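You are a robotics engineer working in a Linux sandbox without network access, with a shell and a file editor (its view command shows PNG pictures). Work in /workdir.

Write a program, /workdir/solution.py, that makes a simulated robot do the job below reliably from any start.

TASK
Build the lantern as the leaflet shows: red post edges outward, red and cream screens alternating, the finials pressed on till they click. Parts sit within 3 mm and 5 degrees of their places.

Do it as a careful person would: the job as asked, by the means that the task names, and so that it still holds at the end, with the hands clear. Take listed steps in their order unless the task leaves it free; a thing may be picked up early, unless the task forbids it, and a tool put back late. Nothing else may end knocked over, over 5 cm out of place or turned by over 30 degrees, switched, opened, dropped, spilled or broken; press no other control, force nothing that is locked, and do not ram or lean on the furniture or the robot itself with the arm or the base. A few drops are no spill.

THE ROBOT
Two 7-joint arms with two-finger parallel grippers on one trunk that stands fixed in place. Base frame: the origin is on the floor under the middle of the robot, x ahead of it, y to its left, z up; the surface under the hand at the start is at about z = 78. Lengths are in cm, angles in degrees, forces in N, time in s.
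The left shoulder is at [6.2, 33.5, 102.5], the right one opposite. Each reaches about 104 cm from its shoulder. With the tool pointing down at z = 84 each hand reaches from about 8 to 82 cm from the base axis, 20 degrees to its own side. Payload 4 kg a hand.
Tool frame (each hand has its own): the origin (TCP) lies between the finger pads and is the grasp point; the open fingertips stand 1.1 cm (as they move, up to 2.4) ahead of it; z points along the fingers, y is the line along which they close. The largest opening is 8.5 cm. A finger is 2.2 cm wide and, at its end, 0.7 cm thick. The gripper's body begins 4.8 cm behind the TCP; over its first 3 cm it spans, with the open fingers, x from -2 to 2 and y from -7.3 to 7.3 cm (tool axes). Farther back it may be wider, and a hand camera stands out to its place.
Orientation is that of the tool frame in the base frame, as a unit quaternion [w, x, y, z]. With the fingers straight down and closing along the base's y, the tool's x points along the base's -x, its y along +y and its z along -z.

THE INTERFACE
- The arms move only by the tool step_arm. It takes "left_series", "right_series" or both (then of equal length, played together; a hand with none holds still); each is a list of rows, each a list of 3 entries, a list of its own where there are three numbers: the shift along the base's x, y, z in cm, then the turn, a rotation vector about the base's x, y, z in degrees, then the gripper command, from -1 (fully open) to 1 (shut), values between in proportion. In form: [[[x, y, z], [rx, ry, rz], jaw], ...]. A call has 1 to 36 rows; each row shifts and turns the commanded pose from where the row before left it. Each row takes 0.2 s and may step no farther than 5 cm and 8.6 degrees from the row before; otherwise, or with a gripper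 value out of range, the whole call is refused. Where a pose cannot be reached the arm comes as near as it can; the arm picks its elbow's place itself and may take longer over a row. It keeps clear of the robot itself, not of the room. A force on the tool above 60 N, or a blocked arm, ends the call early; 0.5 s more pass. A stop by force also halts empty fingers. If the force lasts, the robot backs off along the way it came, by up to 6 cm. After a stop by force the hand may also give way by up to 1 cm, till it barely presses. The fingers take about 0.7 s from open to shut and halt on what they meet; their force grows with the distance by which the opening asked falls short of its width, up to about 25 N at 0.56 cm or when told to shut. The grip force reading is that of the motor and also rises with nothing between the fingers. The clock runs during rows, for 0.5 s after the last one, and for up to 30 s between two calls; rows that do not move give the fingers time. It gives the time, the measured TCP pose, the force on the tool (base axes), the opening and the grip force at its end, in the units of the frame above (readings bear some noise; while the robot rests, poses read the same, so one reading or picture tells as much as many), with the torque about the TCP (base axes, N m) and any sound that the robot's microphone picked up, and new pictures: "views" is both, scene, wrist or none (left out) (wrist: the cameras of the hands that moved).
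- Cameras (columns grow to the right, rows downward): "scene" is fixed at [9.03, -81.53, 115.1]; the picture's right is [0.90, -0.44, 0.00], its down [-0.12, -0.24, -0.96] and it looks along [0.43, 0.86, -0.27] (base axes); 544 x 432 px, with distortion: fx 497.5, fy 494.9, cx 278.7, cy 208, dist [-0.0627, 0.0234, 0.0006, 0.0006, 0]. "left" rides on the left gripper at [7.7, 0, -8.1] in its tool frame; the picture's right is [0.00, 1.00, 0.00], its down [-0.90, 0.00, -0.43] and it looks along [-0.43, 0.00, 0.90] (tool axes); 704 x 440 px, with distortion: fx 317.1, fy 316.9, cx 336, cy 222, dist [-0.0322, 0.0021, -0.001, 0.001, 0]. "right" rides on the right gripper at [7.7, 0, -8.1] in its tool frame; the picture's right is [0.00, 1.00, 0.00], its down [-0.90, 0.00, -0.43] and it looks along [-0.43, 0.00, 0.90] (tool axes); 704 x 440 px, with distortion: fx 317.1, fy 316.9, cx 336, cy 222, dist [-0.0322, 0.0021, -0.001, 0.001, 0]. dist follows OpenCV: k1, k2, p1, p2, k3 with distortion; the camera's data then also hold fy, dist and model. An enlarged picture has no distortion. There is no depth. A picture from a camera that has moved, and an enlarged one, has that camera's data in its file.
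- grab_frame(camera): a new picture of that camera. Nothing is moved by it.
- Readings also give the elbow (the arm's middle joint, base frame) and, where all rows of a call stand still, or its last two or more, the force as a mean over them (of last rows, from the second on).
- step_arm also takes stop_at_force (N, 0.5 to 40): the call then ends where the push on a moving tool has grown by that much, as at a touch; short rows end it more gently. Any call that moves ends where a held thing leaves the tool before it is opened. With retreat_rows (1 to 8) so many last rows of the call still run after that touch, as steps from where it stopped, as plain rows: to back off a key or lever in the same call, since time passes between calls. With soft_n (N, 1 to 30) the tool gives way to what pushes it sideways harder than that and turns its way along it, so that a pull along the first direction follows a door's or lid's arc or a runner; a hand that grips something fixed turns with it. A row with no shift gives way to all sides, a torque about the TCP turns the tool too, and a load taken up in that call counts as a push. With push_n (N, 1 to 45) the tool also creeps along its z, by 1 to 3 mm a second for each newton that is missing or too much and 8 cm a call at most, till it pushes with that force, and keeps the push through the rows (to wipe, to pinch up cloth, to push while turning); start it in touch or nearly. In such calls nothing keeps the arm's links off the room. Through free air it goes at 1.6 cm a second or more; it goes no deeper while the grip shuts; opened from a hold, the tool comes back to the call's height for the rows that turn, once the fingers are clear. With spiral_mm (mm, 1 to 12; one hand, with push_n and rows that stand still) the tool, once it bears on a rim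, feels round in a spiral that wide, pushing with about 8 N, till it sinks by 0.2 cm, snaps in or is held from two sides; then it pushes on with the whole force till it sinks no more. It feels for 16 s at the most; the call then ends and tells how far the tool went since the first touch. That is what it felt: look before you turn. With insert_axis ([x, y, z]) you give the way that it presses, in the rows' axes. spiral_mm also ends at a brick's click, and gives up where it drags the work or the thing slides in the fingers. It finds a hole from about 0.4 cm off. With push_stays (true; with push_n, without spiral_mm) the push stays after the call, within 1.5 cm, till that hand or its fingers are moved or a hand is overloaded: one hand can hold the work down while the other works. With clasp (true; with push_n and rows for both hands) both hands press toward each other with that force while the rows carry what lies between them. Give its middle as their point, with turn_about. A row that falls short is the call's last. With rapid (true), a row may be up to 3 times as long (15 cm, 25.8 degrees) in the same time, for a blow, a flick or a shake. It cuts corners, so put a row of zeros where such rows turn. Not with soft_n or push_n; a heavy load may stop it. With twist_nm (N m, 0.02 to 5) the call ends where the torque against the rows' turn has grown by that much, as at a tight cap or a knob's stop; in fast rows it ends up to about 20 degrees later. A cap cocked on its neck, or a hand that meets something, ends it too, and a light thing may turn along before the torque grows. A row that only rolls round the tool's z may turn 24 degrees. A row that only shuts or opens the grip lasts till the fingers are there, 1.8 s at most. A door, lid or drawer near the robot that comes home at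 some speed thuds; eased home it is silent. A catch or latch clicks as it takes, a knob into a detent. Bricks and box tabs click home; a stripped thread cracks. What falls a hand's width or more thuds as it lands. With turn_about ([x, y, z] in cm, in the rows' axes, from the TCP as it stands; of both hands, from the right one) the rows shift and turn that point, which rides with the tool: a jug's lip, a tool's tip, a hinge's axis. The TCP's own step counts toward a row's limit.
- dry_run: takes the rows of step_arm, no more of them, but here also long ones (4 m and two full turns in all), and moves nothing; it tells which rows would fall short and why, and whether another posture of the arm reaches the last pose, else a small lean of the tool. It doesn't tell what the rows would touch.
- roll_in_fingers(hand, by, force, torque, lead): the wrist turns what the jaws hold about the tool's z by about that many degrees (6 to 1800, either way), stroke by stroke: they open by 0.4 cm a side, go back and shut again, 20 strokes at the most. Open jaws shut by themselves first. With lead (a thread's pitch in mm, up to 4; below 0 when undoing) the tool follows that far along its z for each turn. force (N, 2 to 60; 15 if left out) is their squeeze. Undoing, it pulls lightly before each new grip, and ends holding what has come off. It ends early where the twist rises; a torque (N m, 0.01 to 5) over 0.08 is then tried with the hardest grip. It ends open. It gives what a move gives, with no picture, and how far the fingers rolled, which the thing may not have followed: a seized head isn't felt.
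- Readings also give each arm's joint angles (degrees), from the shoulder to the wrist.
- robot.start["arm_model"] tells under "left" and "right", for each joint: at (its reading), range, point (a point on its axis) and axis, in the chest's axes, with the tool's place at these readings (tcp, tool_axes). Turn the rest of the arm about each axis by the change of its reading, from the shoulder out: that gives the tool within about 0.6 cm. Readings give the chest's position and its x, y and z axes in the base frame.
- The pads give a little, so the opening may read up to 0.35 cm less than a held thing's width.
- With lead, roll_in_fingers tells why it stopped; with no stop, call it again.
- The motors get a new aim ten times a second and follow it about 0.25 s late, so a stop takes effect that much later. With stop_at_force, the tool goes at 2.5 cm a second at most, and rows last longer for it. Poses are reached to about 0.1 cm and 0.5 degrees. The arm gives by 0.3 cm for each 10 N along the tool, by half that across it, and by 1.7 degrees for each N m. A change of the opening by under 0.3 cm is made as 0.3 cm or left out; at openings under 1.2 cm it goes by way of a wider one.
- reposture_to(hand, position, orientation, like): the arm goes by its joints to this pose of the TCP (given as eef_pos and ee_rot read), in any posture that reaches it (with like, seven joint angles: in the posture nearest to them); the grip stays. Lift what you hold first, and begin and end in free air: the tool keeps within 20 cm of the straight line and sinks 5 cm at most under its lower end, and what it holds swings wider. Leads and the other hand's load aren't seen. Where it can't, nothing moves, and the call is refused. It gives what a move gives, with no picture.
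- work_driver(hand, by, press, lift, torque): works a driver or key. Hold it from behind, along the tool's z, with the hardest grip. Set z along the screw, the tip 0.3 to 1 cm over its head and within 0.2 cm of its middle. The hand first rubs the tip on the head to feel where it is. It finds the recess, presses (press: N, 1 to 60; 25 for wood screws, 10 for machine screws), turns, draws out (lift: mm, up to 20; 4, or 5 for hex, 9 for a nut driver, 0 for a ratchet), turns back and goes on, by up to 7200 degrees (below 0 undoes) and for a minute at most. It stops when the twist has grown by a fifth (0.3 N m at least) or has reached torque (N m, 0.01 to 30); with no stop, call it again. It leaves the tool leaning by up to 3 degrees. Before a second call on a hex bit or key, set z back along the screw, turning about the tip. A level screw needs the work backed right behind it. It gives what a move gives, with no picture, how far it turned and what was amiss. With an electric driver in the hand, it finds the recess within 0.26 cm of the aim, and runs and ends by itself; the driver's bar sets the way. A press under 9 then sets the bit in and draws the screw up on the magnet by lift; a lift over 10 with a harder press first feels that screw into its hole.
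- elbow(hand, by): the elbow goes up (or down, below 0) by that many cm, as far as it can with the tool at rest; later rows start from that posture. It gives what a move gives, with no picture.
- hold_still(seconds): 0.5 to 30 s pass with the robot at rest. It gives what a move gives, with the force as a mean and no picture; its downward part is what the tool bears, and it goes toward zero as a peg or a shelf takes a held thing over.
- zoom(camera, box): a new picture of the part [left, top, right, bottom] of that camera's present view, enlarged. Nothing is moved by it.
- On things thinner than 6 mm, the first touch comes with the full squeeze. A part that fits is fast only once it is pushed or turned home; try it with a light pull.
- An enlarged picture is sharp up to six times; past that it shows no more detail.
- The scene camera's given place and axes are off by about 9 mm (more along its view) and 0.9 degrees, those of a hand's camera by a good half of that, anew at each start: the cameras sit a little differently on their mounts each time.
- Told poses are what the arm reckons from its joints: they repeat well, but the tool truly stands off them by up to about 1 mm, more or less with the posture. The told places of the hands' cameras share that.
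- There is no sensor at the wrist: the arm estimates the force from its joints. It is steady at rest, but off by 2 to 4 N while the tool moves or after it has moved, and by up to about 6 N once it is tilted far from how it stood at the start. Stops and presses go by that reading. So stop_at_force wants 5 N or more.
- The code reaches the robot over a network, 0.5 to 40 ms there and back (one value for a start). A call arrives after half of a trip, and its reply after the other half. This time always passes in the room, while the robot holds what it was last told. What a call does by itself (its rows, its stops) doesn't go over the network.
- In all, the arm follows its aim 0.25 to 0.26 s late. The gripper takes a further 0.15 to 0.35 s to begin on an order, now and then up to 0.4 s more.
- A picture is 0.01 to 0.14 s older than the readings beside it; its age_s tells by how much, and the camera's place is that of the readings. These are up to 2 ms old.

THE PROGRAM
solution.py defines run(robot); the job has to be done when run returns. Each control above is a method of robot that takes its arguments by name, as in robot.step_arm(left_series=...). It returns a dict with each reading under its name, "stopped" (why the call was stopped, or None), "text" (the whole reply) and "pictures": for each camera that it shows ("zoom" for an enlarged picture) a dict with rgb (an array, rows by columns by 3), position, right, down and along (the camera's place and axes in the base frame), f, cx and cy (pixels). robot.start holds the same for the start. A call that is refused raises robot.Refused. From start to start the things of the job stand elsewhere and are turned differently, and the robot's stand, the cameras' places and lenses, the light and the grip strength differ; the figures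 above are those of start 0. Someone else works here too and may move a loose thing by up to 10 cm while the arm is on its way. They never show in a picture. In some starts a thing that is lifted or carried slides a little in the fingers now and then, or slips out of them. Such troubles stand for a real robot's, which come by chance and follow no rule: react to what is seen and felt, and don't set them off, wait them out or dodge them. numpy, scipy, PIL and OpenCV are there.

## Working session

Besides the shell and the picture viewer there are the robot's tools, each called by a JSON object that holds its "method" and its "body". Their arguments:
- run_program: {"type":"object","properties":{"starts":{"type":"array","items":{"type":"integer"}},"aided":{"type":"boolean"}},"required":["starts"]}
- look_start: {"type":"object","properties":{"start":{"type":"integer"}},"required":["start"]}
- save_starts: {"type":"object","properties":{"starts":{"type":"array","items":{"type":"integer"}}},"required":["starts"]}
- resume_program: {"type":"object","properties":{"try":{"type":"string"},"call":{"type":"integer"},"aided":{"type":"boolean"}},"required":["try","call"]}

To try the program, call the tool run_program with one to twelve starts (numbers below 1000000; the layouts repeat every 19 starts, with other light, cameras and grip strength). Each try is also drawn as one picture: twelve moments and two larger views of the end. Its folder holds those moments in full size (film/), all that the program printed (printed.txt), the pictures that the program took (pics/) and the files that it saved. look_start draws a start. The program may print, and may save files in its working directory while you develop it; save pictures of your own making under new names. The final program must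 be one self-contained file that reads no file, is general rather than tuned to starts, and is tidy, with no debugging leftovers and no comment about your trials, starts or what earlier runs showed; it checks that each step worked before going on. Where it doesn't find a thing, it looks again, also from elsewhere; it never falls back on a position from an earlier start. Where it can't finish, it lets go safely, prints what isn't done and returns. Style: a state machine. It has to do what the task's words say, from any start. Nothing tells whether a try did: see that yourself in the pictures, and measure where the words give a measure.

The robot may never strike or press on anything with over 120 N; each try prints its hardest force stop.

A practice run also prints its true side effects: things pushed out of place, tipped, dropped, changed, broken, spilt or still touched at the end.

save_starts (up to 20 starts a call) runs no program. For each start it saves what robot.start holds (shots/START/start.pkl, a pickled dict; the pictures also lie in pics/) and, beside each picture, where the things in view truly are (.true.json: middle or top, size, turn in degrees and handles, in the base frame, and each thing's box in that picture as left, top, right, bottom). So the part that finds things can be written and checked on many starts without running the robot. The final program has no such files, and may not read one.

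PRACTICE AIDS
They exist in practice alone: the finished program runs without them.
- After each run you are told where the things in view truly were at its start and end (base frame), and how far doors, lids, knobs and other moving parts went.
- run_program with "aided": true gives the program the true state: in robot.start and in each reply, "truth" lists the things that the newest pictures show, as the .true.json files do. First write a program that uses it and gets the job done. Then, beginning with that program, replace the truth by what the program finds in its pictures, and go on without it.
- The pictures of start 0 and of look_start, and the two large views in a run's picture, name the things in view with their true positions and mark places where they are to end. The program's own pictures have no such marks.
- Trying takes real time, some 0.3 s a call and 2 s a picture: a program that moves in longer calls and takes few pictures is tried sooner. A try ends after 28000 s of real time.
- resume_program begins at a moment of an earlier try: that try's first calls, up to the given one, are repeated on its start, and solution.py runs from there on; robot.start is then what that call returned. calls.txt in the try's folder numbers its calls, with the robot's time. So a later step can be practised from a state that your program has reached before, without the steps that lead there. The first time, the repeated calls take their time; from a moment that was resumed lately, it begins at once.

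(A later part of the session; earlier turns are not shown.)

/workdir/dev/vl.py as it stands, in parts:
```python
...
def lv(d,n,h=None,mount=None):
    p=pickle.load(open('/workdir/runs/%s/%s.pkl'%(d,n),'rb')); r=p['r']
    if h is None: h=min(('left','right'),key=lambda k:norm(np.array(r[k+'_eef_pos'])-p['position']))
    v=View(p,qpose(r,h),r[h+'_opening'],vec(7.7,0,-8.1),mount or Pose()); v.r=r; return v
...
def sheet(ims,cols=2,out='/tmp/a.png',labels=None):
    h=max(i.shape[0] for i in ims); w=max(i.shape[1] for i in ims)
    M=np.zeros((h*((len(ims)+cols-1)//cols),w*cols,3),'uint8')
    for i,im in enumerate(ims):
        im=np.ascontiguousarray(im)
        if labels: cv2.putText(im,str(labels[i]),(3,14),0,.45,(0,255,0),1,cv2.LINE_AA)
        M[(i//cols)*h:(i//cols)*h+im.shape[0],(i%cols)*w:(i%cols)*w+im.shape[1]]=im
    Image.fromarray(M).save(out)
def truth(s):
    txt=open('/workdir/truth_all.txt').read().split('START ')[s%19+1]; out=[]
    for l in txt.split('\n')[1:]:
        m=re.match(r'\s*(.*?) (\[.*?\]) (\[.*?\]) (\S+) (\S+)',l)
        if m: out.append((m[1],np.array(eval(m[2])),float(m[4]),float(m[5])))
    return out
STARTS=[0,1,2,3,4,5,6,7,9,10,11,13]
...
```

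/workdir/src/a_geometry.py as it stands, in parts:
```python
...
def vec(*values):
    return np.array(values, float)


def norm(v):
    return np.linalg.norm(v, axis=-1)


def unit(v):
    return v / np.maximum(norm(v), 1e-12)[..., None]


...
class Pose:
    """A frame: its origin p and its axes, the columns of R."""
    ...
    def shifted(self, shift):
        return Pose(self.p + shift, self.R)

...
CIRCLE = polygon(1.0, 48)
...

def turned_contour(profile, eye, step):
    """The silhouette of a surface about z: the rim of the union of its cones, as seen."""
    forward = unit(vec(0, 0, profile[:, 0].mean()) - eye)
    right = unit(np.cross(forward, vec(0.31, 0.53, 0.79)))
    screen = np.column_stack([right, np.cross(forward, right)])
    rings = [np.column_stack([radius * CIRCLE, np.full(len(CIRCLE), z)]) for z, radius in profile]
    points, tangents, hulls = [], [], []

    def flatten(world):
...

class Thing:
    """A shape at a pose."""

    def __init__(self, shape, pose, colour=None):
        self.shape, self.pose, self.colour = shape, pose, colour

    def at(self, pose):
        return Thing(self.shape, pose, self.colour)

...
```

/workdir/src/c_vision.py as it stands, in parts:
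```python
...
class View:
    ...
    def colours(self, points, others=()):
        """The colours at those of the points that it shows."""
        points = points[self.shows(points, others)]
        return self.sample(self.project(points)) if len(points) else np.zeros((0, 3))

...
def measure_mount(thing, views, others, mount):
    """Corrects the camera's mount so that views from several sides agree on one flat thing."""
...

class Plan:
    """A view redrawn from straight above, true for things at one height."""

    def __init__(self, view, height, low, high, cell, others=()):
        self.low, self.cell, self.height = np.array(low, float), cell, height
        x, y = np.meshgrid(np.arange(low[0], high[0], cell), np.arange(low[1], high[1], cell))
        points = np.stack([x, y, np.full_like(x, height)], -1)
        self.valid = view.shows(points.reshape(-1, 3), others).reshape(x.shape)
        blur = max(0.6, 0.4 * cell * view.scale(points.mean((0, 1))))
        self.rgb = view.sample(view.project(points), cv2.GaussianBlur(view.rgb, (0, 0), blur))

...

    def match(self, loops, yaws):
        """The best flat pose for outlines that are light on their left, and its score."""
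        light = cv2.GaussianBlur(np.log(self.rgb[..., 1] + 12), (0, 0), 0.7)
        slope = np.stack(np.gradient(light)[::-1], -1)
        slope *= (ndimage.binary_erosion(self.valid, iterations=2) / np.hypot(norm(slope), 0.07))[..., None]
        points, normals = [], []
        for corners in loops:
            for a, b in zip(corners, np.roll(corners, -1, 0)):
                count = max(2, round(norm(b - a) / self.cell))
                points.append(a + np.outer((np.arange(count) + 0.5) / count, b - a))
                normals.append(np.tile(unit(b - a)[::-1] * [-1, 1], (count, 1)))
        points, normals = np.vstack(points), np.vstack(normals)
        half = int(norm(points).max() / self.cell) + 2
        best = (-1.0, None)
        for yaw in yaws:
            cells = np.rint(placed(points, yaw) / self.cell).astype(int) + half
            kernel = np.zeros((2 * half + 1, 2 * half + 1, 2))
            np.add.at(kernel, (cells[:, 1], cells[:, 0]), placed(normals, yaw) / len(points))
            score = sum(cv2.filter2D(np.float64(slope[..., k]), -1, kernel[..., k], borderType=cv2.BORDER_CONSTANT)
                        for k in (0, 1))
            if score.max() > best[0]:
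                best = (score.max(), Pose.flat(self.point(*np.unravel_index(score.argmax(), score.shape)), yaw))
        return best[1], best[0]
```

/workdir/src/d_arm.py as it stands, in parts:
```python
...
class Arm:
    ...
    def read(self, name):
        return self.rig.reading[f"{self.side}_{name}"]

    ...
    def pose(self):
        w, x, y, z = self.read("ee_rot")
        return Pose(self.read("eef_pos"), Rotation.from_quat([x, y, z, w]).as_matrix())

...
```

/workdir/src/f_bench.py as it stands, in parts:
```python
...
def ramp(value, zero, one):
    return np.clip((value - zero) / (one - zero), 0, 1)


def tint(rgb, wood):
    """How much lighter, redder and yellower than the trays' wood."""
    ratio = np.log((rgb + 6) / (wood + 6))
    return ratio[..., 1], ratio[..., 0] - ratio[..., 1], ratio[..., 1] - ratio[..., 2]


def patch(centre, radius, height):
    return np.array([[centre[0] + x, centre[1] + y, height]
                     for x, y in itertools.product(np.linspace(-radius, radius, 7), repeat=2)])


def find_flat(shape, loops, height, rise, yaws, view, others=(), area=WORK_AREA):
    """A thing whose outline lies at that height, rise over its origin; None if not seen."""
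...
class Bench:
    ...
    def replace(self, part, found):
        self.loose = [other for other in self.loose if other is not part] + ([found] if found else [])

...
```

```bash
cd /workdir; cat src/e_parts.py src/f_bench.py
```

```text
# ------------------------------------------------------------ how each kind of part is handled

class Grasp:
    """A way to take a part: the tool's pose in the part's frame, and the openings."""

    def __init__(self, tip, fingers, closing, width, spare, cost=0.0, direct=True):
        self.tool = Pose(tip - fingertip(width) * fingers,
                         np.column_stack([np.cross(closing, fingers), closing, fingers]))
        self.width, self.gap, self.cost = width, min(width + spare, OPEN), cost
        self.direct = direct        # fit for setting the part in, not just for moving it


X, Y, Z = np.eye(3)


def both_ways(tip, fingers, closing, *rest, **more):
    """A grasp, and the same with the camera on the other side."""
    return [Grasp(tip, fingers, sign * closing, *rest, **more) for sign in (1, -1)]


def tipped(fingers, toward, angle):
    return math.cos(math.radians(angle)) * fingers + math.sin(math.radians(angle)) * toward


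def pad_dip(angle):
    """How far a pad's corner lies under the middle of its tip when the fingers are tipped."""
    return 1.1 * abs(math.sin(math.radians(angle)))


class Kind:
    """A kind of part.  Heights are those of the part over its seat."""

    name, shape, hand = "", None, "left"
    entry = hover = 0.0     # where it begins to go in; where it waits and is looked at
    release = -0.4          # how far down the hand heads with it
    lift = 3.0              # what frees it from where it lay
    symmetry = 360          # the least turn about z that changes nothing
    foot = vec(0, 0, 0)     # the end that goes in, and the size of a close look at it
    close_up = 6.0
    least_agreement = 0.5

    def fit_loose(self, part, views, others, scale=1.0):
        """A loose part's pose, from a guess that is good to some millimetres."""
        raise NotImplementedError

    def grasps(self, part):
        raise NotImplementedError

    def focus(self, part):
        """What to enlarge before taking it, and how large."""
        return part.middle, self.close_up


class RoundKind(Kind):
    """A part that is round about its axis and may stand or lie."""

    symmetry = 15
    radius = waist = 0.0    # waist: the middle of its thick part along the axis

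    def resting(self, centre, direction=None):
        """Standing, or lying with its top toward that heading, its waist at the centre."""
        pose = Pose(centre) if direction is None else Pose.lying(centre, direction)
        return Thing(self.shape, pose @ Pose([0, 0, -self.waist]))

    def fitter(self, part, views, others, scale=1.0):
        side = 0.25 * scale
        slack = (0.04, side, side, 8 * scale, self.rock, 0) if part.lying else (side, side, 0.05, 1, 1, 0)
        return Fit(part, views, slack, others, part.pose @ Pose([0, 0, self.waist]))

    def fit_loose(self, part, views, others, scale=1.0):
        return best_fit([self.fitter(part, views, others, scale)])

    def from_above(self, height, width, spare):
        """Grasps on a standing part, the fingers' lowest corner at that height."""
        grasps = []
        for yaw, tilt in itertools.product(range(0, 360, 30), (0, 25, -25)):
            fingers = tipped(-Z, heading(yaw), tilt)
            tip = (height + pad_dip(tilt)) * Z + heading(yaw) * (0.45 * self.radius * np.sign(tilt))
            grasps.append(Grasp(tip, fingers, heading(yaw + 90), width, spare, abs(tilt) / 25))
        return grasps


class Candle(RoundKind):
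    name, shape = "candle", CANDLE
    entry, hover, close_up = WELL_DEPTH, 3.0, 13.0
    radius, waist, rock = CANDLE_RADIUS, CANDLE_BODY / 2, 5.0
    least_agreement = 0.6

    def grasps(self, part):
        if not part.lying:
            return self.from_above(2.6, 3.95, 1.8)
        grasps = []
        for tilt in (30, 40, 20, 10, 0, -15, -30):
            tip = vec(-1.5 + pad_dip(tilt), 0, 3.2 if tilt >= 20 else 2.8)
            grasps += both_ways(tip, tipped(-X, -Z, tilt), Y, 3.95, 1.5, abs(tilt - 35) / 25, direct=tilt >= 20)
        return grasps

    def likeness(self, light, red, yellow):
        return ramp(yellow, -0.1, -0.22) * ramp(light, -0.6, -0.3) * ramp(red, 0.25, 0.1)


class Finial(RoundKind):
    name, shape = "finial", FINIAL
    entry, hover, release = PIN - RING_THICK, 3.2, 0.45
    radius, waist, rock = FINIAL_RADIUS, 1.0, 1.5
    least_agreement = 0.55

    def grasps(self, part):
        if not part.lying:
            return self.from_above(0.3, 1.78, 1.0)
        grasps = []
        for tilt in (30, 40, 20, 0, -20, -35):
            low = -FINIAL_RADIUS + 0.15 + pad_dip(tilt)
            for along in ((0.8, 1.1) if tilt >= 20 else (0.75, 0.2, 1.4)):
                grasps += both_ways(vec(low, 0, along), tipped(-X, -Z, tilt), Y, 1.78, 0.9,
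                                    abs(tilt - 30) / 25 + abs(along - 0.8), direct=tilt >= 20)
        for tilt, aside in itertools.product((0, 20, -20, 35, -35), (0, 0.5, -0.5)):
            tip = vec(-FINIAL_RADIUS + 0.15 + pad_dip(tilt), aside + tilt / 100, FINIAL_HEIGHT / 2)
            grasps += both_ways(tip, tipped(-X, Y, tilt), Z, 2.45, 0.9, 2 + abs(tilt) / 40 + abs(aside), direct=False)
        return grasps

    def likeness(self, light, red, yellow):
        return ramp(yellow, 0.15, 0.4) * ramp(red, 0.42, 0.28) * ramp(light, -1.7, -1.2)


class Post(Kind):
    name, shape = "post", POST
    entry, hover, lift = TENON, 2.4, 2.5

    def fit_loose(self, part, views, others, scale=1.0):
        """Fits it both ways round, as its tenon allows; the red edge decides."""
        fits = []
        for yaw in (0, 180):
            guess = part.at(part.pose @ Pose.flat([0, 0, 0], yaw))
            found, score = fit(guess, views, (0.15 * scale, 0.15 * scale, 0.03, 0.3, 0.3, 2), others)
            fits.append((score + 0.5 * self.red_edge(found, views, others), score, found))
        _, score, found = max(fits, key=lambda each: each[0])
        return found, score

    @staticmethod
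    def red_edge(part, views, others):
        """The share of the red edge's place that looks red."""
        line = part.pose @ np.linspace([0.7, 0, 1], [0.7, 0, POST_BODY - 0.5], 30)
        shares = []
        for view in views:
            colours = view.colours(line + 0.12 * unit(view.eye - line), [*others, part])
            shares += list(colours[:, 0] > 2 * colours[:, 1] + 15)
        return np.mean(shares) if len(shares) > 8 else 0.3

    def focus(self, part):
        return part.pose @ [0, 0, POST_BODY - 0.5], 7.0

    def grasps(self, part):
        return both_ways(vec(-0.13, 0, 8.4), -Z, X, 1.73, 1.6)


class Screen(Kind):
    name, shape, hand = "screen", SCREEN, "right"
    entry, hover, symmetry, close_up = POST_BODY, POST_BODY + PIN + 0.7, 180, 12.0

    def fit_loose(self, part, views, others, scale=1.0):
        return fit(part, views, (0.08 * scale, 0.25 * scale, 0.03, 0.15, 1.0 * scale, 0.7), others)

    def focus(self, part):
        return part.pose @ [0, 0, SCREEN_HEIGHT], 10.0

    def grasps(self, part):
        return both_ways(vec(0, 0, SCREEN_HEIGHT - 3.4), -Z, X, 0.39, 2.0)

    @staticmethod
    def colour(part, views, others):
        """"red" or "cream", or None where too little of its panel shows."""
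        grid = itertools.product((-0.25, 0.25), np.linspace(-2.5, 2.5, 9), np.linspace(3, 10.6, 12))
        points = part.pose @ list(grid)
        facing = [view for view in views if abs(unit(view.eye - part.middle) @ part.pose.R[:, 0]) > 0.15]
        colours = np.vstack([np.zeros((0, 3))] + [view.colours(points, [*others, part]) for view in facing])
        if len(colours) < 20:
            return None
        red = np.mean(colours[:, 0] > 1.7 * colours[:, 1])
        return "red" if red > 0.55 else "cream" if red < 0.4 else None


class Ring(Kind):
    name, shape, hand = "ring", RING, "right"
    entry, hover, symmetry, close_up = PIN, 3.2, 60, None

    def fit_loose(self, part, views, others, scale=1.0):
        return fit(part, views, (0.25 * scale, 0.25 * scale, 0.05, 0.2, 0.2, 1.5 * scale), others)

    def grasps(self, part):
        grasps = []
        for yaw, (depth, cost) in itertools.product(range(30, 360, 60), ((-0.6, 0), (0.15, 2))):
            grasps += both_ways(6.8 * heading(yaw) + depth * Z, -Z, heading(yaw), 3.33, 2.0, cost)
        return grasps


CANDLES, POSTS, SCREENS, RINGS, FINIALS = Candle(), Post(), Screen(), Ring(), Finial()
KIND_OF = {kind.shape: kind for kind in (CANDLES, POSTS, SCREENS, RINGS, FINIALS)}


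class Seat:
    """Where a part belongs, in the base's frame."""

    def __init__(self, kind, radius, yaw, height, colour=None):
        self.kind, self.colour = kind, colour
        self.pose = Pose.flat(radius * heading(yaw) + height * UP, yaw)
        self.filled = self.pressed = False
        self.failures = 0

    @property
    def name(self):
        return f"{self.colour} {self.kind.name}" if self.colour else self.kind.name


def leaflet():
    """The leaflet's steps, each a list of seats."""
    return [[Seat(CANDLES, 0, 0, -WELL_DEPTH)],
            [Seat(POSTS, SOCKET_RADIUS, yaw, 0) for yaw in range(0, 360, 60)],
            [Seat(SCREENS, BAY_RADIUS, yaw, 0, "red") for yaw in range(30, 360, 120)],
            [Seat(SCREENS, BAY_RADIUS, yaw, 0, "cream") for yaw in range(90, 360, 120)],
            [Seat(RINGS, 0, 0, POST_BODY)],
            [Seat(FINIALS, SOCKET_RADIUS, yaw, POST_BODY + RING_THICK) for yaw in range(0, 360, 60)]]


# ------------------------------------------------------------------ what stands on the table

SOCKETS = [placed(rectangle(-0.55, 0.55, -0.45, 0.45), 60 * k, (SOCKET_RADIUS, 0))[::-1] for k in range(6)]
BASE_LOOPS = [polygon(9.7), polygon(2.12, 12)[::-1], *SOCKETS]
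RING_LOOPS = [polygon(9.8), polygon(5.73, 6, 30)[::-1], *SOCKETS]
WORK_AREA = (10, -62), (92, 58)


def ramp(value, zero, one):
    return np.clip((value - zero) / (one - zero), 0, 1)


def tint(rgb, wood):
    """How much lighter, redder and yellower than the trays' wood."""
    ratio = np.log((rgb + 6) / (wood + 6))
    return ratio[..., 1], ratio[..., 0] - ratio[..., 1], ratio[..., 1] - ratio[..., 2]


def patch(centre, radius, height):
    return np.array([[centre[0] + x, centre[1] + y, height]
                     for x, y in itertools.product(np.linspace(-radius, radius, 7), repeat=2)])


def find_flat(shape, loops, height, rise, yaws, view, others=(), area=WORK_AREA):
    """A thing whose outline lies at that height, rise over its origin; None if not seen."""
    pose, score = Plan(view, height, *area, 0.33, others).match(loops, yaws)
    if score < 0.25:
        return None
    thing, score = fit(Thing(shape, pose.raised(-rise)), [view], (0.5, 0.5, 0.3, 0.4, 0.4, 2), others)
    return thing.at(Pose.flat([*thing.pose.p[:2], height - rise], thing.pose.yaw)) if score > 0.6 else None


class Bench:
    """The trays, the lantern so far and the loose parts, as last seen."""

    def __init__(self):
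        self.trays = {}
        self.base = None
        self.loose = []
        self.steps = leaflet()
        self.fences = []

    @property
    def seats(self):
        return [seat for step in self.steps for seat in step]

    def seated(self, seat):
        return Thing(seat.kind.shape, self.base.pose @ seat.pose, seat.colour)

    def lantern(self):
        return [self.base] + [self.seated(seat) for seat in self.seats if seat.filled] if self.base else []

    def things(self, without=None):
        return [thing for thing in [*self.trays.values(), *self.lantern(), *self.loose] if thing is not without]

    def parts(self, kind, colour=None):
        return [part for part in self.loose if part.shape is kind.shape and part.colour == colour]

    def replace(self, part, found):
        self.loose = [other for other in self.loose if other is not part] + ([found] if found else [])

    def floor_at(self, point):
        """The height of the table, tray or base under the point."""
        heights = [TABLE_Z]
        for thing in [*self.trays.values(), *self.lantern()[:1]]:
            local = thing.pose.inv() @ point
            heights += [thing.pose.p[2] + prism.high for prism in thing.shape.prisms
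                        if np.ptp(prism.plan, axis=0).min() > 3 and prism.distance(np.r_[local[:2], prism.low + 0.1]) < 0]
        return max(heights)

    def fence_in(self):
        """Keeps the hands high beside the trays and behind the base, where other things stand."""
        left, right = self.trays["left"].pose, self.trays["right"].pose
        self.fences = [Thing(Shape().solid(rectangle(-25, 40, 21, 60), 0, 11), left),
                       Thing(Shape().solid(rectangle(-20, 40, -60, -13), 0, 8), right)]
        behind = max(self.base.pose.p[0] + 13, (left @ [7.5, -11, 0])[0])
        sides = (right @ [24, 15, 0])[1], (left @ [6.5, -5, 0])[1]
        stand = Shape()
        for distance, height in ((0, 6), (4, 13), (9, 26)):
            stand.solid(rectangle(behind + distance, behind + 35, *sides), 0, height)
        self.fences.append(Thing(stand, Pose([0, 0, TABLE_Z])))

    def rack(self, kind):
        """The parts of that kind, where their tray would hold them."""
        if kind is POSTS:
            tray, places = "left", [Pose.flat([x, y, RACK_TOP], -90) for x, y in RACK_PLACES]
        else:
            tray, places = "right", [Pose([x, y, BOARD]) for x, y in SLOT_PLACES]
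        return [Thing(kind.shape, self.trays[tray].pose @ place) for place in places]

    def is_new(self, part):
        return all(other.shape is not part.shape or norm(other.middle - part.middle) > 1.5
                   for other in self.things())

    def spot_racked(self, kind, views):
        """Notes the posts or screens that stand in their tray."""
        places = [part for part in self.rack(kind) if self.is_new(part)]
        for place in places:
            others = self.things() + [other for other in places if other is not place]
            others = [other for other in others if norm(other.pose.p - place.pose.p) > 1]
            part, score = kind.fit_loose(place, views, others)
            if kind is SCREENS:
                part.colour = kind.colour(part, views, others)
            if score > kind.least_agreement and (part.colour or kind is POSTS):
                self.loose.append(part)

    def spot_ring(self, view):
        others = [thing for thing in self.things() if thing.shape is not SCREEN_TRAY]
        finds = []
        for rest in (RING_REST, BOARD, 0):
            ring = find_flat(RING, RING_LOOPS, TABLE_Z + rest + RING_THICK, RING_THICK, range(0, 60, 3), view, others)
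            if ring:
                finds.append(RINGS.fit_loose(ring, [view], others))
        if finds:
            self.loose.append(max(finds, key=lambda each: each[1])[0])

    def spot_round(self, kind, arm):
        """Notes the candle or the finials in the arm's newest picture: blobs of the right
        colour and size, each then tried in an enlarged picture, standing and lying."""
        view, level, cell = arm.latest, TABLE_Z + BOARD / 2 + kind.radius, kind.radius / 6
        low, high = np.maximum(view.eye[:2] - 30, WORK_AREA[0]), np.minimum(view.eye[:2] + 30, WORK_AREA[1])
        tall = [thing for thing in self.things() if thing.shape not in (POST_TRAY, SCREEN_TRAY, BASE)]
        plan = Plan(view, level, low, high, cell, tall + self.fences)
        likeness = np.float32(kind.likeness(*tint(plan.rgb, arm.wood)) * plan.valid)
        blobs = cv2.GaussianBlur(likeness, (0, 0), 3.5) - cv2.GaussianBlur(likeness, (0, 0), 11)
        peaks = np.argwhere((blobs == ndimage.maximum_filter(blobs, 9)) & (blobs > 0.2))
        wanted = sum(seat.kind is kind and not seat.filled for seat in self.seats)
        for peak in sorted(peaks, key=lambda at: -blobs[tuple(at)])[:wanted + 4]:
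            point = plan.point(*peak)
            known = any(part.hides(point[None], view.eye, 0.1)[0] for part in self.parts(kind))
            if len(self.parts(kind)) < wanted and not known:
                part = self.identify(kind, arm, arm.zoom(point, kind.close_up), point)
                if part and self.is_new(part):
                    self.loose.append(part)

    def identify(self, kind, arm, view, point):
        """The round part that shows on the sight line through the point, or None."""
        others, guesses = self.things(), []
        floors = (TABLE_Z, TABLE_Z + BOARD, TABLE_Z + RACK_TOP, TABLE_Z + BASE_HEIGHT)
        for floor, direction in itertools.product(floors, (None, *range(0, 360, 30))):
            height = floor + (kind.waist if direction is None else kind.radius)
            centre = view.eye + (point - view.eye) * (height - view.eye[2]) / (point[2] - view.eye[2])
            if abs(self.floor_at(centre) - floor) < 0.06:
                guesses.append(kind.fitter(kind.resting(centre, direction), [view], others, 1.1 * kind.radius))
        if not guesses:
            return None
        part, _ = best_fit(guesses, keep=4)
        part, score = kind.fit_loose(part, [view], others, 0.5)
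        inside = view.colours(part.pose @ patch([0, 0], 0.5 * kind.radius, kind.waist), others)
        if score > kind.least_agreement and len(inside) and kind.likeness(*tint(inside, arm.wood)).mean() > 0.25:
            return part
        return None

    def refit_base(self, views, others=(), scale=1.0):
        """Fits the lantern as it stands; tells whether it was about where it was thought to be."""
        shape, shown = Shape().add(BASE, Pose()), (POSTS, RINGS, FINIALS)
        for seat in self.seats:
            if seat.filled and seat.kind in shown:
                shape.add(seat.kind.shape, seat.pose)
        others = [*others, *self.loose, *(self.seated(seat) for seat in self.seats
                                          if seat.filled and seat.kind not in shown)]
        slack = (0.15 * scale, 0.15 * scale, 0.04, 0.05, 0.05, 0.8 * scale)
        found, score = fit(Thing(shape, self.base.pose), views, slack, others)
        if score > 0.5:
            self.base = Thing(BASE, Pose.flat([*found.pose.p[:2], TABLE_Z + BASE_HEIGHT], found.pose.yaw))
        return score > 0.5

    def spot_base(self, view, area=WORK_AREA):
        """Finds the base afresh; of its six like turns, the one nearest to the last."""
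        others = [part for part in self.loose if part.shape in (POST, SCREEN, RING)]
        if any(seat.filled and seat.kind is RINGS for seat in self.seats):
            top = TABLE_Z + BASE_HEIGHT + POST_BODY + RING_THICK
            found = find_flat(RING, RING_LOOPS, top, RING_THICK, range(0, 60, 3), view, others, area)
        else:
            found = find_flat(BASE, BASE_LOOPS, TABLE_Z + BASE_HEIGHT, 0, range(0, 60, 3), view, others, area)
        if found:
            last = self.base.pose.yaw if self.base else 0
            yaw = last + wrap(found.pose.yaw - last, 60)
            self.base = Thing(BASE, Pose.flat([*found.pose.p[:2], TABLE_Z + BASE_HEIGHT], yaw))
        return found is not None
```

```bash
cd /workdir; cat dev/vl.py; echo ------; cat /tmp/t8.py; echo -----; cat dev/xlib.py | head -80; ls runs/008_start0 runs/008_start0/pics | head -80
```

```text
# offline helpers
import sys,glob,pickle,json,re,numpy as np
from PIL import Image,ImageDraw
for f in sorted(glob.glob('/workdir/src/[a-y]_*.py')): exec(compile(open(f).read(),f,'exec'))
np.set_printoptions(precision=3,suppress=True,linewidth=170)
def qpose(r,h):
    q=r[h+'_ee_rot']; return Pose(r[h+'_eef_pos'],Rotation.from_quat([q[1],q[2],q[3],q[0]]).as_matrix())
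def lv(d,n,h=None,mount=None):
    p=pickle.load(open('/workdir/runs/%s/%s.pkl'%(d,n),'rb')); r=p['r']
    if h is None: h=min(('left','right'),key=lambda k:norm(np.array(r[k+'_eef_pos'])-p['position']))
    v=View(p,qpose(r,h),r[h+'_opening'],vec(7.7,0,-8.1),mount or Pose()); v.r=r; return v
def draw(v,things,others=(),k=1,crop=None,gamma=.7):
    im=(255*(v.rgb/255)**gamma).astype('uint8'); im=cv2.resize(im,None,fx=k,fy=k,interpolation=cv2.INTER_CUBIC)
    for t in things:
        tr=Trace(t,v,[o for o in others if o is not t],0)
        if len(tr.points):
            off,trust=tr.nearest(max(1,.04*tr.scale))
            for p,o,w in zip(tr.pixels,off,trust):
                good=abs(o)<1.3*max(1,.04*tr.scale) and w>.4
                cv2.circle(im,tuple(np.rint(((p+.5)*k-.5)*16).astype(int).tolist()),14,(0,255,255) if good else (255,0,255),-1,cv2.LINE_AA,4)
    if crop is not None:
        c,w,h=crop; u=(v.project(np.array(c))*k).astype(int); x0=int(np.clip(u[0]-w//2,0,max(0,im.shape[1]-w))); y0=int(np.clip(u[1]-h//2,0,max(0,im.shape[0]-h))); im=im[y0:y0+h,x0:x0+w]
    return im
def sheet(ims,cols=2,out='/tmp/a.png',labels=None):
    h=max(i.shape[0] for i in ims); w=max(i.shape[1] for i in ims)
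    M=np.zeros((h*((len(ims)+cols-1)//cols),w*cols,3),'uint8')
    for i,im in enumerate(ims):
        im=np.ascontiguousarray(im)
        if labels: cv2.putText(im,str(labels[i]),(3,14),0,.45,(0,255,0),1,cv2.LINE_AA)
        M[(i//cols)*h:(i//cols)*h+im.shape[0],(i%cols)*w:(i%cols)*w+im.shape[1]]=im
    Image.fromarray(M).save(out)
def truth(s):
    txt=open('/workdir/truth_all.txt').read().split('START ')[s%19+1]; out=[]
    for l in txt.split('\n')[1:]:
        m=re.match(r'\s*(.*?) (\[.*?\]) (\[.*?\]) (\S+) (\S+)',l)
        if m: out.append((m[1],np.array(eval(m[2])),float(m[4]),float(m[5])))
    return out
STARTS=[0,1,2,3,4,5,6,7,9,10,11,13]
def edge_resid(thing,views,others=()):
    """mean outward (right of edge direction seen from local +z) residual per straight edge, cm"""
    out={}
    E=np.array(thing.shape.edges)
    for tr in traces_of(thing,views,others,.3):
        off,w=tr.nearest(max(1.2,.1*tr.scale)); loc=thing.pose.inv()@tr.points
        for p,o,ww,rate in zip(loc,off,w,tr.rates):
            if ww<.5: continue
            d=E[:,1]-E[:,0]; t=np.clip(((p-E[:,0])*d).sum(1)/(d*d).sum(1),0,1); dist=norm(E[:,0]+t[:,None]*d-p); k=dist.argmin()
            if dist[k]>1e-3: continue
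            n=unit(np.cross(d[k],UP))
            if norm(n)<.5: n=vec(0,1,0)
            g=rate@(thing.pose.R@n)
            if abs(g)>.4*tr.scale: out.setdefault(k,[]).append(o/g)
    return out
------
exec(open('/workdir/dev/vl.py').read())
import time
class A:
    def zoom(s,p,size): return s.z if s.z.contains(s.z.project(p),40) else s.latest
ims=[]
for s in STARTS:
    d='008_start%d'%s; T=truth(s); t0=time.time()
    V=[lv(d,n,'left') for n in('sL','fin','cand')]
    b=Bench()
    tray=find_flat(POST_TRAY,[POST_BOARD],78.8,.8,range(-30,31,2),V[0])
    tray,m=measure_mount(tray,V,[],Pose()); b.trays['left']=tray
    b.spot_base(V[0]); b.spot_racked(POSTS,V)
    a=A(); a.latest=V[1]; a.z=lv(d,'finz','left',m); a.wood=np.median(V[1].colours(tray.pose@patch((-13,0),6,.8)),0)
    b.spot_round(CANDLES,a); t1=time.time(); b.spot_round(FINIALS,a)
    c=b.parts(CANDLES)
    print(s,len(b.parts(POSTS)),[round(p.pose.yaw) for p in b.parts(POSTS)],'candle',c and (c[0].middle,round(c[0].pose.lean)),[t[1] for t in T if 'candle' in t[0]],'fin',len(b.parts(FINIALS)),'%.1f %.1f'%(t1-t0,time.time()-t1))
    if s in(0,1,4,5,9,13): ims.append(draw(a.z,c+b.parts(FINIALS)))
sheet(ims)
-----
import numpy as np, pickle, time
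from PIL import Image
from scipy.spatial.transform import Rotation as Rot
def quat(q): return Rot.from_quat([q[1],q[2],q[3],q[0]]).as_matrix()
def rz(a): return Rot.from_euler('z',a,degrees=True).as_matrix()
def ry(a): return Rot.from_euler('y',a,degrees=True).as_matrix()
def rx(a): return Rot.from_euler('x',a,degrees=True).as_matrix()
DOWN=np.diag([-1.,1,-1])
MR=np.array([[0,1,0],[-.903,0,-.4297],[-.4297,0,.903]]).T
MP=np.array([7.7,0,-8.1])
def tool(yaw,tilt=0): return rz(yaw)@ry(-tilt)@DOWN
class X:
    def __init__(s,robot):
        s.robot=robot; s.r=robot.start; s.jaw={'left':-1,'right':-1}; s.log=[]
    def pose(s,h): return np.array(s.r[h+'_eef_pos']),quat(s.r[h+'_ee_rot'])
    def show(s,h,tag=''):
        r=s.r
        print(tag,'t',r['clock'],h,r[h+'_eef_pos'],r[h+'_ee_rot'],'F',r[h+'_wrist_force'],'T',r[h+'_wrist_torque'],'o',r[h+'_opening'],r[h+'_gripper_force'],'q',r[h+'_joint angles'],'STOP',r['stopped'])
        extra=[l for l in r['text'].split('\n') if not l.startswith(('left_','right_','chest','clock')) and 'joints allow' not in l]
        if extra: print('    >>',extra)
    def rows(s,h,rows,tag='',**k):
        s.r=s.robot.step_arm(**{h+'_series':[[list(map(float,a)),list(map(float,b)),float(c)] for a,b,c in rows]},**k); s.show(h,tag); return s.r
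    def go(s,h,p,R=None,step=4,tag='',hold=0,**k):
        p0,R0=s.pose(h)
        R=R0 if R is None else R
        d=np.array(p)-p0; rv=np.degrees(Rot.from_matrix(R@R0.T).as_rotvec())
        n=int(max(1,np.ceil(np.linalg.norm(d)/step),np.ceil(np.linalg.norm(rv)/8)))
        return s.rows(h,[[d/n,rv/n,s.jaw[h]]]*n+[[[0]*3,[0]*3,s.jaw[h]]]*hold,tag,**k)
    def by(s,h,d,n=1,tag='',rv=(0,0,0),**k):
        return s.rows(h,[[np.array(d)/n,np.array(rv)/n,s.jaw[h]]]*n,tag,**k)
    def grip(s,h,j,n=1,**k):
        s.jaw[h]=j
        return s.rows(h,[[[0]*3,[0]*3,j]]*n,'grip',**k)
    def save(s,name,p,h=None):
        Image.fromarray(p['rgb']).save(name+'.png')
        p=dict(p); p['r']={k:v for k,v in s.r.items() if k not in('pictures','text')}
        pickle.dump(p,open(name+'.pkl','wb'))
    def aim(s,h,target,dist,yaw,tilt,**k):
        R=tool(yaw,tilt); c=np.array(target)-dist*(R@MR[:,2])
        return s.go(h,c-R@MP,R,hold=1,**k)
    def shot(s,h,name):
        r=s.robot.grab_frame(camera=h); s.save(name,r['pictures'][h]); return r
    def zoom(s,h,name,target,size,mover=None):
        p,R=s.pose(h); v=(R@MR).T@(np.array(target)-p-R@MP)
        u=336+317*v[0]/v[2]; w=222+317*v[1]/v[2]; hh=max(37,317*size/v[2]/2); hw=hh*1.6
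        u=np.clip(u,hw,704-hw); w=np.clip(w,hh,440-hh)
        r=s.robot.zoom(camera=h,box=[int(u-hw),int(w-hh),int(u+hw),int(w+hh)]); s.save(name,r['pictures']['zoom']); return r
    def turn(s,h,p,dyaw,tag='',**k):
        p0,R0=s.pose(h); d=np.array(p)-p0
        n=int(max(1,np.ceil(np.linalg.norm(d)/4),np.ceil(abs(dyaw)/20)))
        if np.linalg.norm(d)>1e-6: n=max(n,int(np.ceil(abs(dyaw)/8.5)))
        while n>36:
            s.rows(h,[[d/n,np.array([0,0,dyaw/n]),s.jaw[h]]]*36,tag); d=d*(n-36)/n; dyaw=dyaw*(n-36)/n; n-=36
        return s.rows(h,[[d/n,np.array([0,0,dyaw/n]),s.jaw[h]]]*n,tag,**k)
    def truth(s,name,cam='scene'):
        r=s.robot.grab_frame(camera=cam)
        t=r['truth']
        if isinstance(t,dict): t=t.get('things',t)
        out=[a for a in t if name in a['name']]
        for a in out: print('   TRUTH',a['name'],a['centre'],a['yaw'],a['tilt'])
        return out
runs/008_start0:
cR0.pkl
cR0.png
cR1.pkl
cR1.png
cR2.pkl
cR2.png
cR3.pkl
cR3.png
cR4.pkl
cR4.png
cR4z.pkl
cR4z.png
calls.txt
cand.pkl
cand.png
candz.pkl
candz.png
film
film.png
fin.pkl
fin.png
finz.pkl
finz.png
pics
printed.txt
sL.pkl
sL.png
sLz.pkl
sLz.png
sR.pkl
sR.png
solution.py

runs/008_start0/pics:
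000_left.json
000_left.png
000_right.json
000_right.png
000_scene.json
000_scene.png
001_scene.json
001_scene.png
004_left.json
004_left.png
005_right.json
005_right.png
006_zoom.json
006_zoom.png
008_left.json
008_left.png
009_zoom.json
009_zoom.png
012_left.json
012_left.png
013_zoom.json
013_zoom.png
018_right.json
018_right.png
021_right.json
021_right.png
025_right.json
025_right.png
028_right.json
028_right.png
032_right.json
032_right.png
033_zoom.json
033_zoom.png
```

```bash
cd /workdir; python3 dev/mont.py /tmp/a.png 2 700 - runs/008_start0/pics/000_scene.png runs/008_start0/fin.png runs/008_start0/finz.png runs/008_start0/sL.png 2>&1 | tail -2; cat dev/mont.py; head -40 truth_all.txt; cat dev/e6.py
```

```text
import sys
from PIL import Image, ImageDraw
import numpy as np
def mont(files,out,cols=2,w=704,gamma=0.7):
    ims=[]
    for f in files:
        im=Image.open(f).convert('RGB')
        if im.size[0]!=w: im=im.resize((w,int(im.size[1]*w/im.size[0])))
        im=Image.fromarray((255*(np.array(im)/255.)**gamma).astype('uint8'))
        ImageDraw.Draw(im).text((3,3),f.split('/')[-1][:-4],fill=(0,255,255)); ims.append(im)
    h=max(i.size[1] for i in ims)
    M=Image.new('RGB',(w*cols,h*((len(ims)+cols-1)//cols)))
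    for i,im in enumerate(ims): M.paste(im,((i%cols)*w,(i//cols)*h))
    M.save(out)
if __name__=='__main__':
    a=sys.argv[1:]
    d=a[3]
    mont([(d+'/'+n+('' if n.endswith('.png') else '.png')) if d!='-' else n for n in a[4:]],a[0],int(a[1]),int(a[2]))
START 0
    battery candle [39.5, 8.4, 80.0] [4.0, 4.0, 8.1] -16.0 90 [77.3, 82.7] 
    brass finial [32.2, 19.0, 79.7] [1.8, 1.8, 2.5] -72.0 90 [78.8, 80.6] 
    lantern base [44.6, -2.9, 79.3] [20.4, 17.7, 2.7] 13.0 0 [78.0, 80.7] 
    lantern post [48.0, 18.1, 86.7] [1.7, 2.4, 15.5] -90.0 0 [79.0, 94.5] 
    lantern post [48.0, 25.1, 86.7] [1.7, 2.4, 15.5] -90.0 0 [79.0, 94.5] 
    lantern post [48.0, 32.1, 86.7] [1.7, 2.4, 15.5] -90.0 0 [79.0, 94.5] 
    lantern post [55.0, 18.1, 86.7] [1.7, 2.4, 15.5] -90.0 0 [79.0, 94.5] 
    lantern post [55.0, 25.1, 86.7] [1.7, 2.4, 15.5] -90.0 0 [79.0, 94.5] 
    lantern post [55.0, 32.1, 86.7] [1.7, 2.4, 15.5] -90.0 0 [79.0, 94.5] 
    lantern screen [52.1, -34.0, 84.7] [7.0, 0.4, 11.8] -95.0 0 [78.8, 90.6] 
    lantern screen [52.9, -23.6, 84.7] [7.0, 0.4, 11.8] -95.0 0 [78.8, 90.6] 
    lantern screen [56.6, -34.3, 84.7] [7.0, 0.4, 11.8] -95.0 0 [78.8, 90.6] 
    lantern screen [57.4, -24.0, 84.7] [7.0, 0.4, 11.8] -95.0 0 [78.8, 90.6] 
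    lantern screen [61.1, -34.7, 84.7] [7.0, 0.4, 11.8] -95.0 0 [78.8, 90.6] 
    lantern screen [61.9, -24.3, 84.7] [7.0, 0.4, 11.8] -95.0 0 [78.8, 90.6] 
    top ring [40.1, -27.8, 80.5] [19.6, 17.0, 1.0] -95.0 0 [80.0, 81.0] 
START 1
    battery candle [37.8, 14.6, 82.8] [4.0, 4.0, 8.1] -31.0 0 [78.8, 86.9] 
    brass finial [51.3, 26.9, 79.7] [1.8, 1.8, 2.5] -92.0 90 [78.6, 80.8] 
    lantern base [52.5, -8.2, 79.3] [20.4, 17.7, 2.7] 178.0 0 [78.0, 80.7] 
    lantern post [53.9, 14.4, 86.7] [1.7, 2.4, 15.5] -100.0 0 [79.0, 94.5] 
    lantern post [55.1, 21.3, 86.7] [1.7, 2.4, 15.5] -100.0 0 [79.0, 94.5] 
    lantern post [56.3, 28.2, 86.7] [1.7, 2.4, 15.5] -100.0 0 [79.0, 94.5] 
    lantern post [60.8, 13.2, 86.7] [1.7, 2.4, 15.5] -100.0 0 [79.0, 94.5] 
    lantern post [62.0, 20.1, 86.7] [1.7, 2.4, 15.5] -100.0 0 [79.0, 94.5] 
    lantern post [63.2, 27.0, 86.7] [1.7, 2.4, 15.5] -100.0 0 [79.0, 94.5] 
    lantern screen [57.3, -39.3, 84.7] [7.0, 0.4, 11.8] -93.0 0 [78.8, 90.6] 
    lantern screen [57.9, -28.9, 84.7] [7.0, 0.4, 11.8] -93.0 0 [78.8, 90.6] 
    lantern screen [61.8, -39.5, 84.7] [7.0, 0.4, 11.8] -93.0 0 [78.8, 90.6] 
    lantern screen [62.4, -29.1, 84.7] [7.0, 0.4, 11.8] -93.0 0 [78.8, 90.6] 
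    lantern screen [66.3, -39.8, 84.7] [7.0, 0.4, 11.8] -93.0 0 [78.8, 90.6] 
    lantern screen [66.9, -29.4, 84.7] [7.0, 0.4, 11.8] -93.0 0 [78.8, 90.6] 
    top ring [45.1, -33.3, 80.5] [19.6, 17.0, 1.0] -93.0 0 [80.0, 81.0] 
START 2
    battery candle [42.4, 17.0, 82.8] [4.0, 4.0, 8.1] -156.0 0 [78.8, 86.9] 
    brass finial [34.0, 33.5, 80.0] [1.8, 1.8, 2.5] -90.0 0 [78.8, 81.3] 
    lantern base [41.6, -2.2, 79.3] [20.4, 17.7, 2.7] 87.0 0 [78.0, 80.7] 
    lantern post [48.0, 18.2, 86.7] [1.7, 2.4, 15.5] -90.0 0 [79.0, 94.5] 
    lantern post [48.0, 25.2, 86.7] [1.7, 2.4, 15.5] -90.0 0 [79.0, 94.5] 
def run(robot):
    x=X(robot); L='left'; Rr='right'
    T=robot.start['truth']
    T=robot.grab_frame(camera='scene')['truth']+T
    g=lambda n:[a for a in T if n in a['name']]
    b=np.array(g('base')[0]['centre'])+[0,0,1.4]; rg=np.array(g('ring')[0]['centre'])+[0,0,.5]
    P=np.unique([a['centre'] for a in g('post')],axis=0).mean(0); cd=np.array(g('candle')[0]['centre'])
    x.go(Rr,[40,-27,113],tool(0),hold=1); x.go(L,[40,16,113],tool(0),hold=1)
    x.shot(L,'sL'); x.shot(Rr,'sR')
    r=robot.zoom(camera=L,box=[0,0,704,440]); x.save('sLz',r['pictures']['zoom'])
    # finial area
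    t=np.array([P[0]-13,P[1]-1,79.5])
    x.go(L,[t[0]+1,t[1],103],tool(0,-20),hold=1); x.shot(L,'fin'); x.zoom(L,'finz',t,22)
    x.go(L,[t[0]+3,t[1]-12,104],tool(0,-10),hold=1); x.shot(L,'cand'); x.zoom(L,'candz',cd,14)
    x.go(L,[35,35,112],tool(0))
    # calibration on ring, right hand
    y=0
    for i,(yaw,tilt,d) in enumerate([(0,0,30),(-90,0,32),(-180,0,32),(-270,0,32),(-180,-22,28)]):
        R=tool(yaw,tilt); c=rg-d*(R@MR[:,2]); p=c-R@MP
        x.turn(Rr,p,yaw-y); y=yaw
        x.go(Rr,p,R,hold=1); x.shot(Rr,'cR%d'%i)
    x.zoom(Rr,'cR4z',rg,20)
```

```bash
cd /workdir; python3 dev/mont.py /tmp/a.png 2 700 - runs/008_start0/pics/000_scene.png runs/008_start0/fin.png runs/008_start0/finz.png runs/008_start0/sL.png 2>&1 | tail -2
```

```text
(no output)
```

View /tmp/a.png

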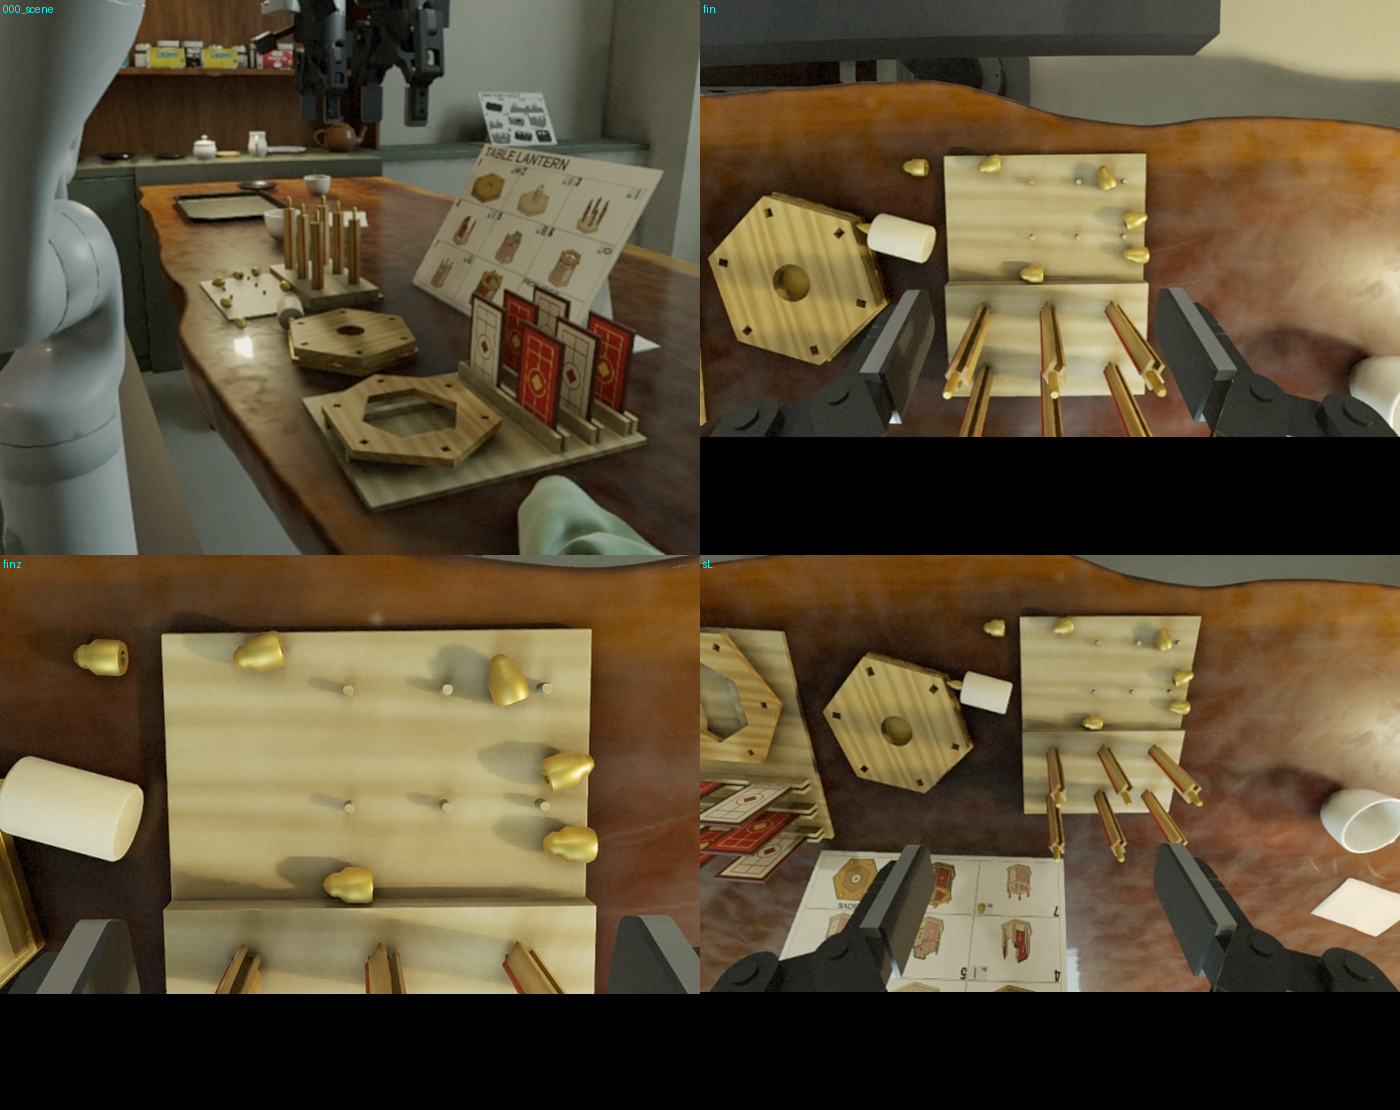

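```bash
cd /workdir; python3 - <<'E'
import re
p='src/a_geometry.py'; s=open(p).read()
old=s[s.index('def turned_contour'):s.index('class Thing:')]
new='''def cones(profile):
    """For each stretch of a surface about z, the points of the two circles that bound it."""
    rings = [np.column_stack([radius * CIRCLE, np.full(len(CIRCLE), z)]) for z, radius in profile]
    return [np.vstack(pair) for pair in zip(rings, rings[1:])]


def turned_contour(profile, eye, step):
    """The silhouette of a surface about z: the rim of the union of its cones, as seen."""
    forward = unit(vec(0, 0, profile[:, 0].mean()) - eye)
    right = unit(np.cross(forward, vec(0.31, 0.53, 0.79)))
    screen = np.column_stack([right, np.cross(forward, right)])
    points, tangents, outside, hulls = [], [], [], []

    def flatten(world):
        return (world - eye) @ screen / ((world - eye) @ forward)[:, None] * norm(eye)

    for cone in cones(profile):
        rim = cone[cv2.convexHull(np.float32(100 * flatten(cone)), returnPoints=False)[:, 0]]
        sides, hull = np.roll(rim, -1, 0) - rim, flatten(rim)
        outward = unit(np.roll(hull, -1, 0) - hull)[:, ::-1] * [1, -1]
        ends = np.cumsum(norm(sides))
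        marks = np.arange(step / 2, ends[-1], step)
        index = np.searchsorted(ends, marks)
        tangents.append(unit(sides)[index])
        points.append((rim + sides)[index] - tangents[-1] * (ends[index] - marks)[:, None])
        outside.append(flatten(points[-1]) + 0.02 * outward[index])
        hulls.append((outward, (outward * hull).sum(1)))
    outside = np.vstack(outside)
    seen = np.all([(outside @ outward.T - offsets).max(1) > 0 for outward, offsets in hulls], axis=0)
    return np.vstack(points)[seen], np.vstack(tangents)[seen]


'''
s=s.replace(old,new); open(p,'w').write(s)

p='src/c_vision.py'; s=open(p).read()
s=s.replace('''        self.low, self.cell, self.height = np.array(low, float), cell, height
''','''        self.low, self.cell, self.height, self.eye = np.array(low, float), cell, height, view.eye
''')
s=s.replace('''    def match(self, loops, yaws):''','''    def cover(self, thing):
        """The cells that a round thing covers."""
        mask = np.zeros(self.valid.shape, np.uint8)
        for cone in cones(thing.shape.profiles[0][0]):
            cells = (at_height(self.eye, thing.pose @ cone, self.height)[:, :2] - self.low) / self.cell
            cv2.fillConvexPoly(mask, cv2.convexHull(np.int32(np.rint(16 * cells))), 255, cv2.LINE_AA, 4)
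        return np.clip(np.float32(mask) / 127.5 - 1, 0, 1)

    def overlap(self, thing, likeness, reach):
        """Slides a round thing by up to so many cells over a map of what looks like it; gives it
        where it covers that best and leaves least of it over around itself, and how well."""
        inside = self.cover(thing)
        around = cv2.dilate(inside, cv2.getStructuringElement(cv2.MORPH_ELLIPSE, (11, 11))) - inside

        def under(values, mask):
            return cv2.matchTemplate(np.pad(np.float32(values * self.valid), reach), mask, cv2.TM_CCORR)

        score = under(likeness, inside) / (np.maximum(under(1, inside), 0.7 * inside.sum()) + under(likeness, around))
        row, column = np.unravel_index(score.argmax(), score.shape)
        return thing.at(thing.pose.shifted(self.cell * vec(column - reach, row - reach, 0))), float(score.max())

    def match(self, loops, yaws):''')
s=s.replace('''class Plan:''','''def at_height(eye, points, height):
    """Where the sight lines through the points come to that height."""
    return eye + (points - eye) * (height - eye[2]) / (points[..., 2:] - eye[2])


class Plan:''')
open(p,'w').write(s)
E
cat > /tmp/t9.py <<'E'
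exec(open('/workdir/dev/vl.py').read())
ims=[]
for s in STARTS:
    d='008_start%d'%s; T=truth(s)
    V=[lv(d,n,'left') for n in('sL','fin','cand')]
    tray=find_flat(POST_TRAY,[POST_BOARD],78.8,.8,range(-30,31,2),V[0])
    tray,m=measure_mount(tray,V,[],Pose())
    wood=np.median(V[1].colours(tray.pose@patch((-13,0),6,.8)),0)
    pickle.dump((tray.pose.p,tray.pose.R,m.p,m.R,wood),open('/tmp/tray%d.pkl'%s,'wb'))
    z=lv(d,'candz','left',m)
    l,r,y=tint(z.smooth,wood)
    like=ramp(yellow:=y,-0.03,-0.12)*ramp(l+2*np.minimum(-y,.25),-0.15,0.1)*ramp(r,.25,.1)
    ims+= [cv2.resize(np.uint8(255*(z.rgb/255)**.8),(352,220)),cv2.resize(np.uint8(np.stack([like]*3,-1)*255),(352,220))]
sheet(ims,4)
E
python3 /tmp/t9.py
```

```text
(no output)
```

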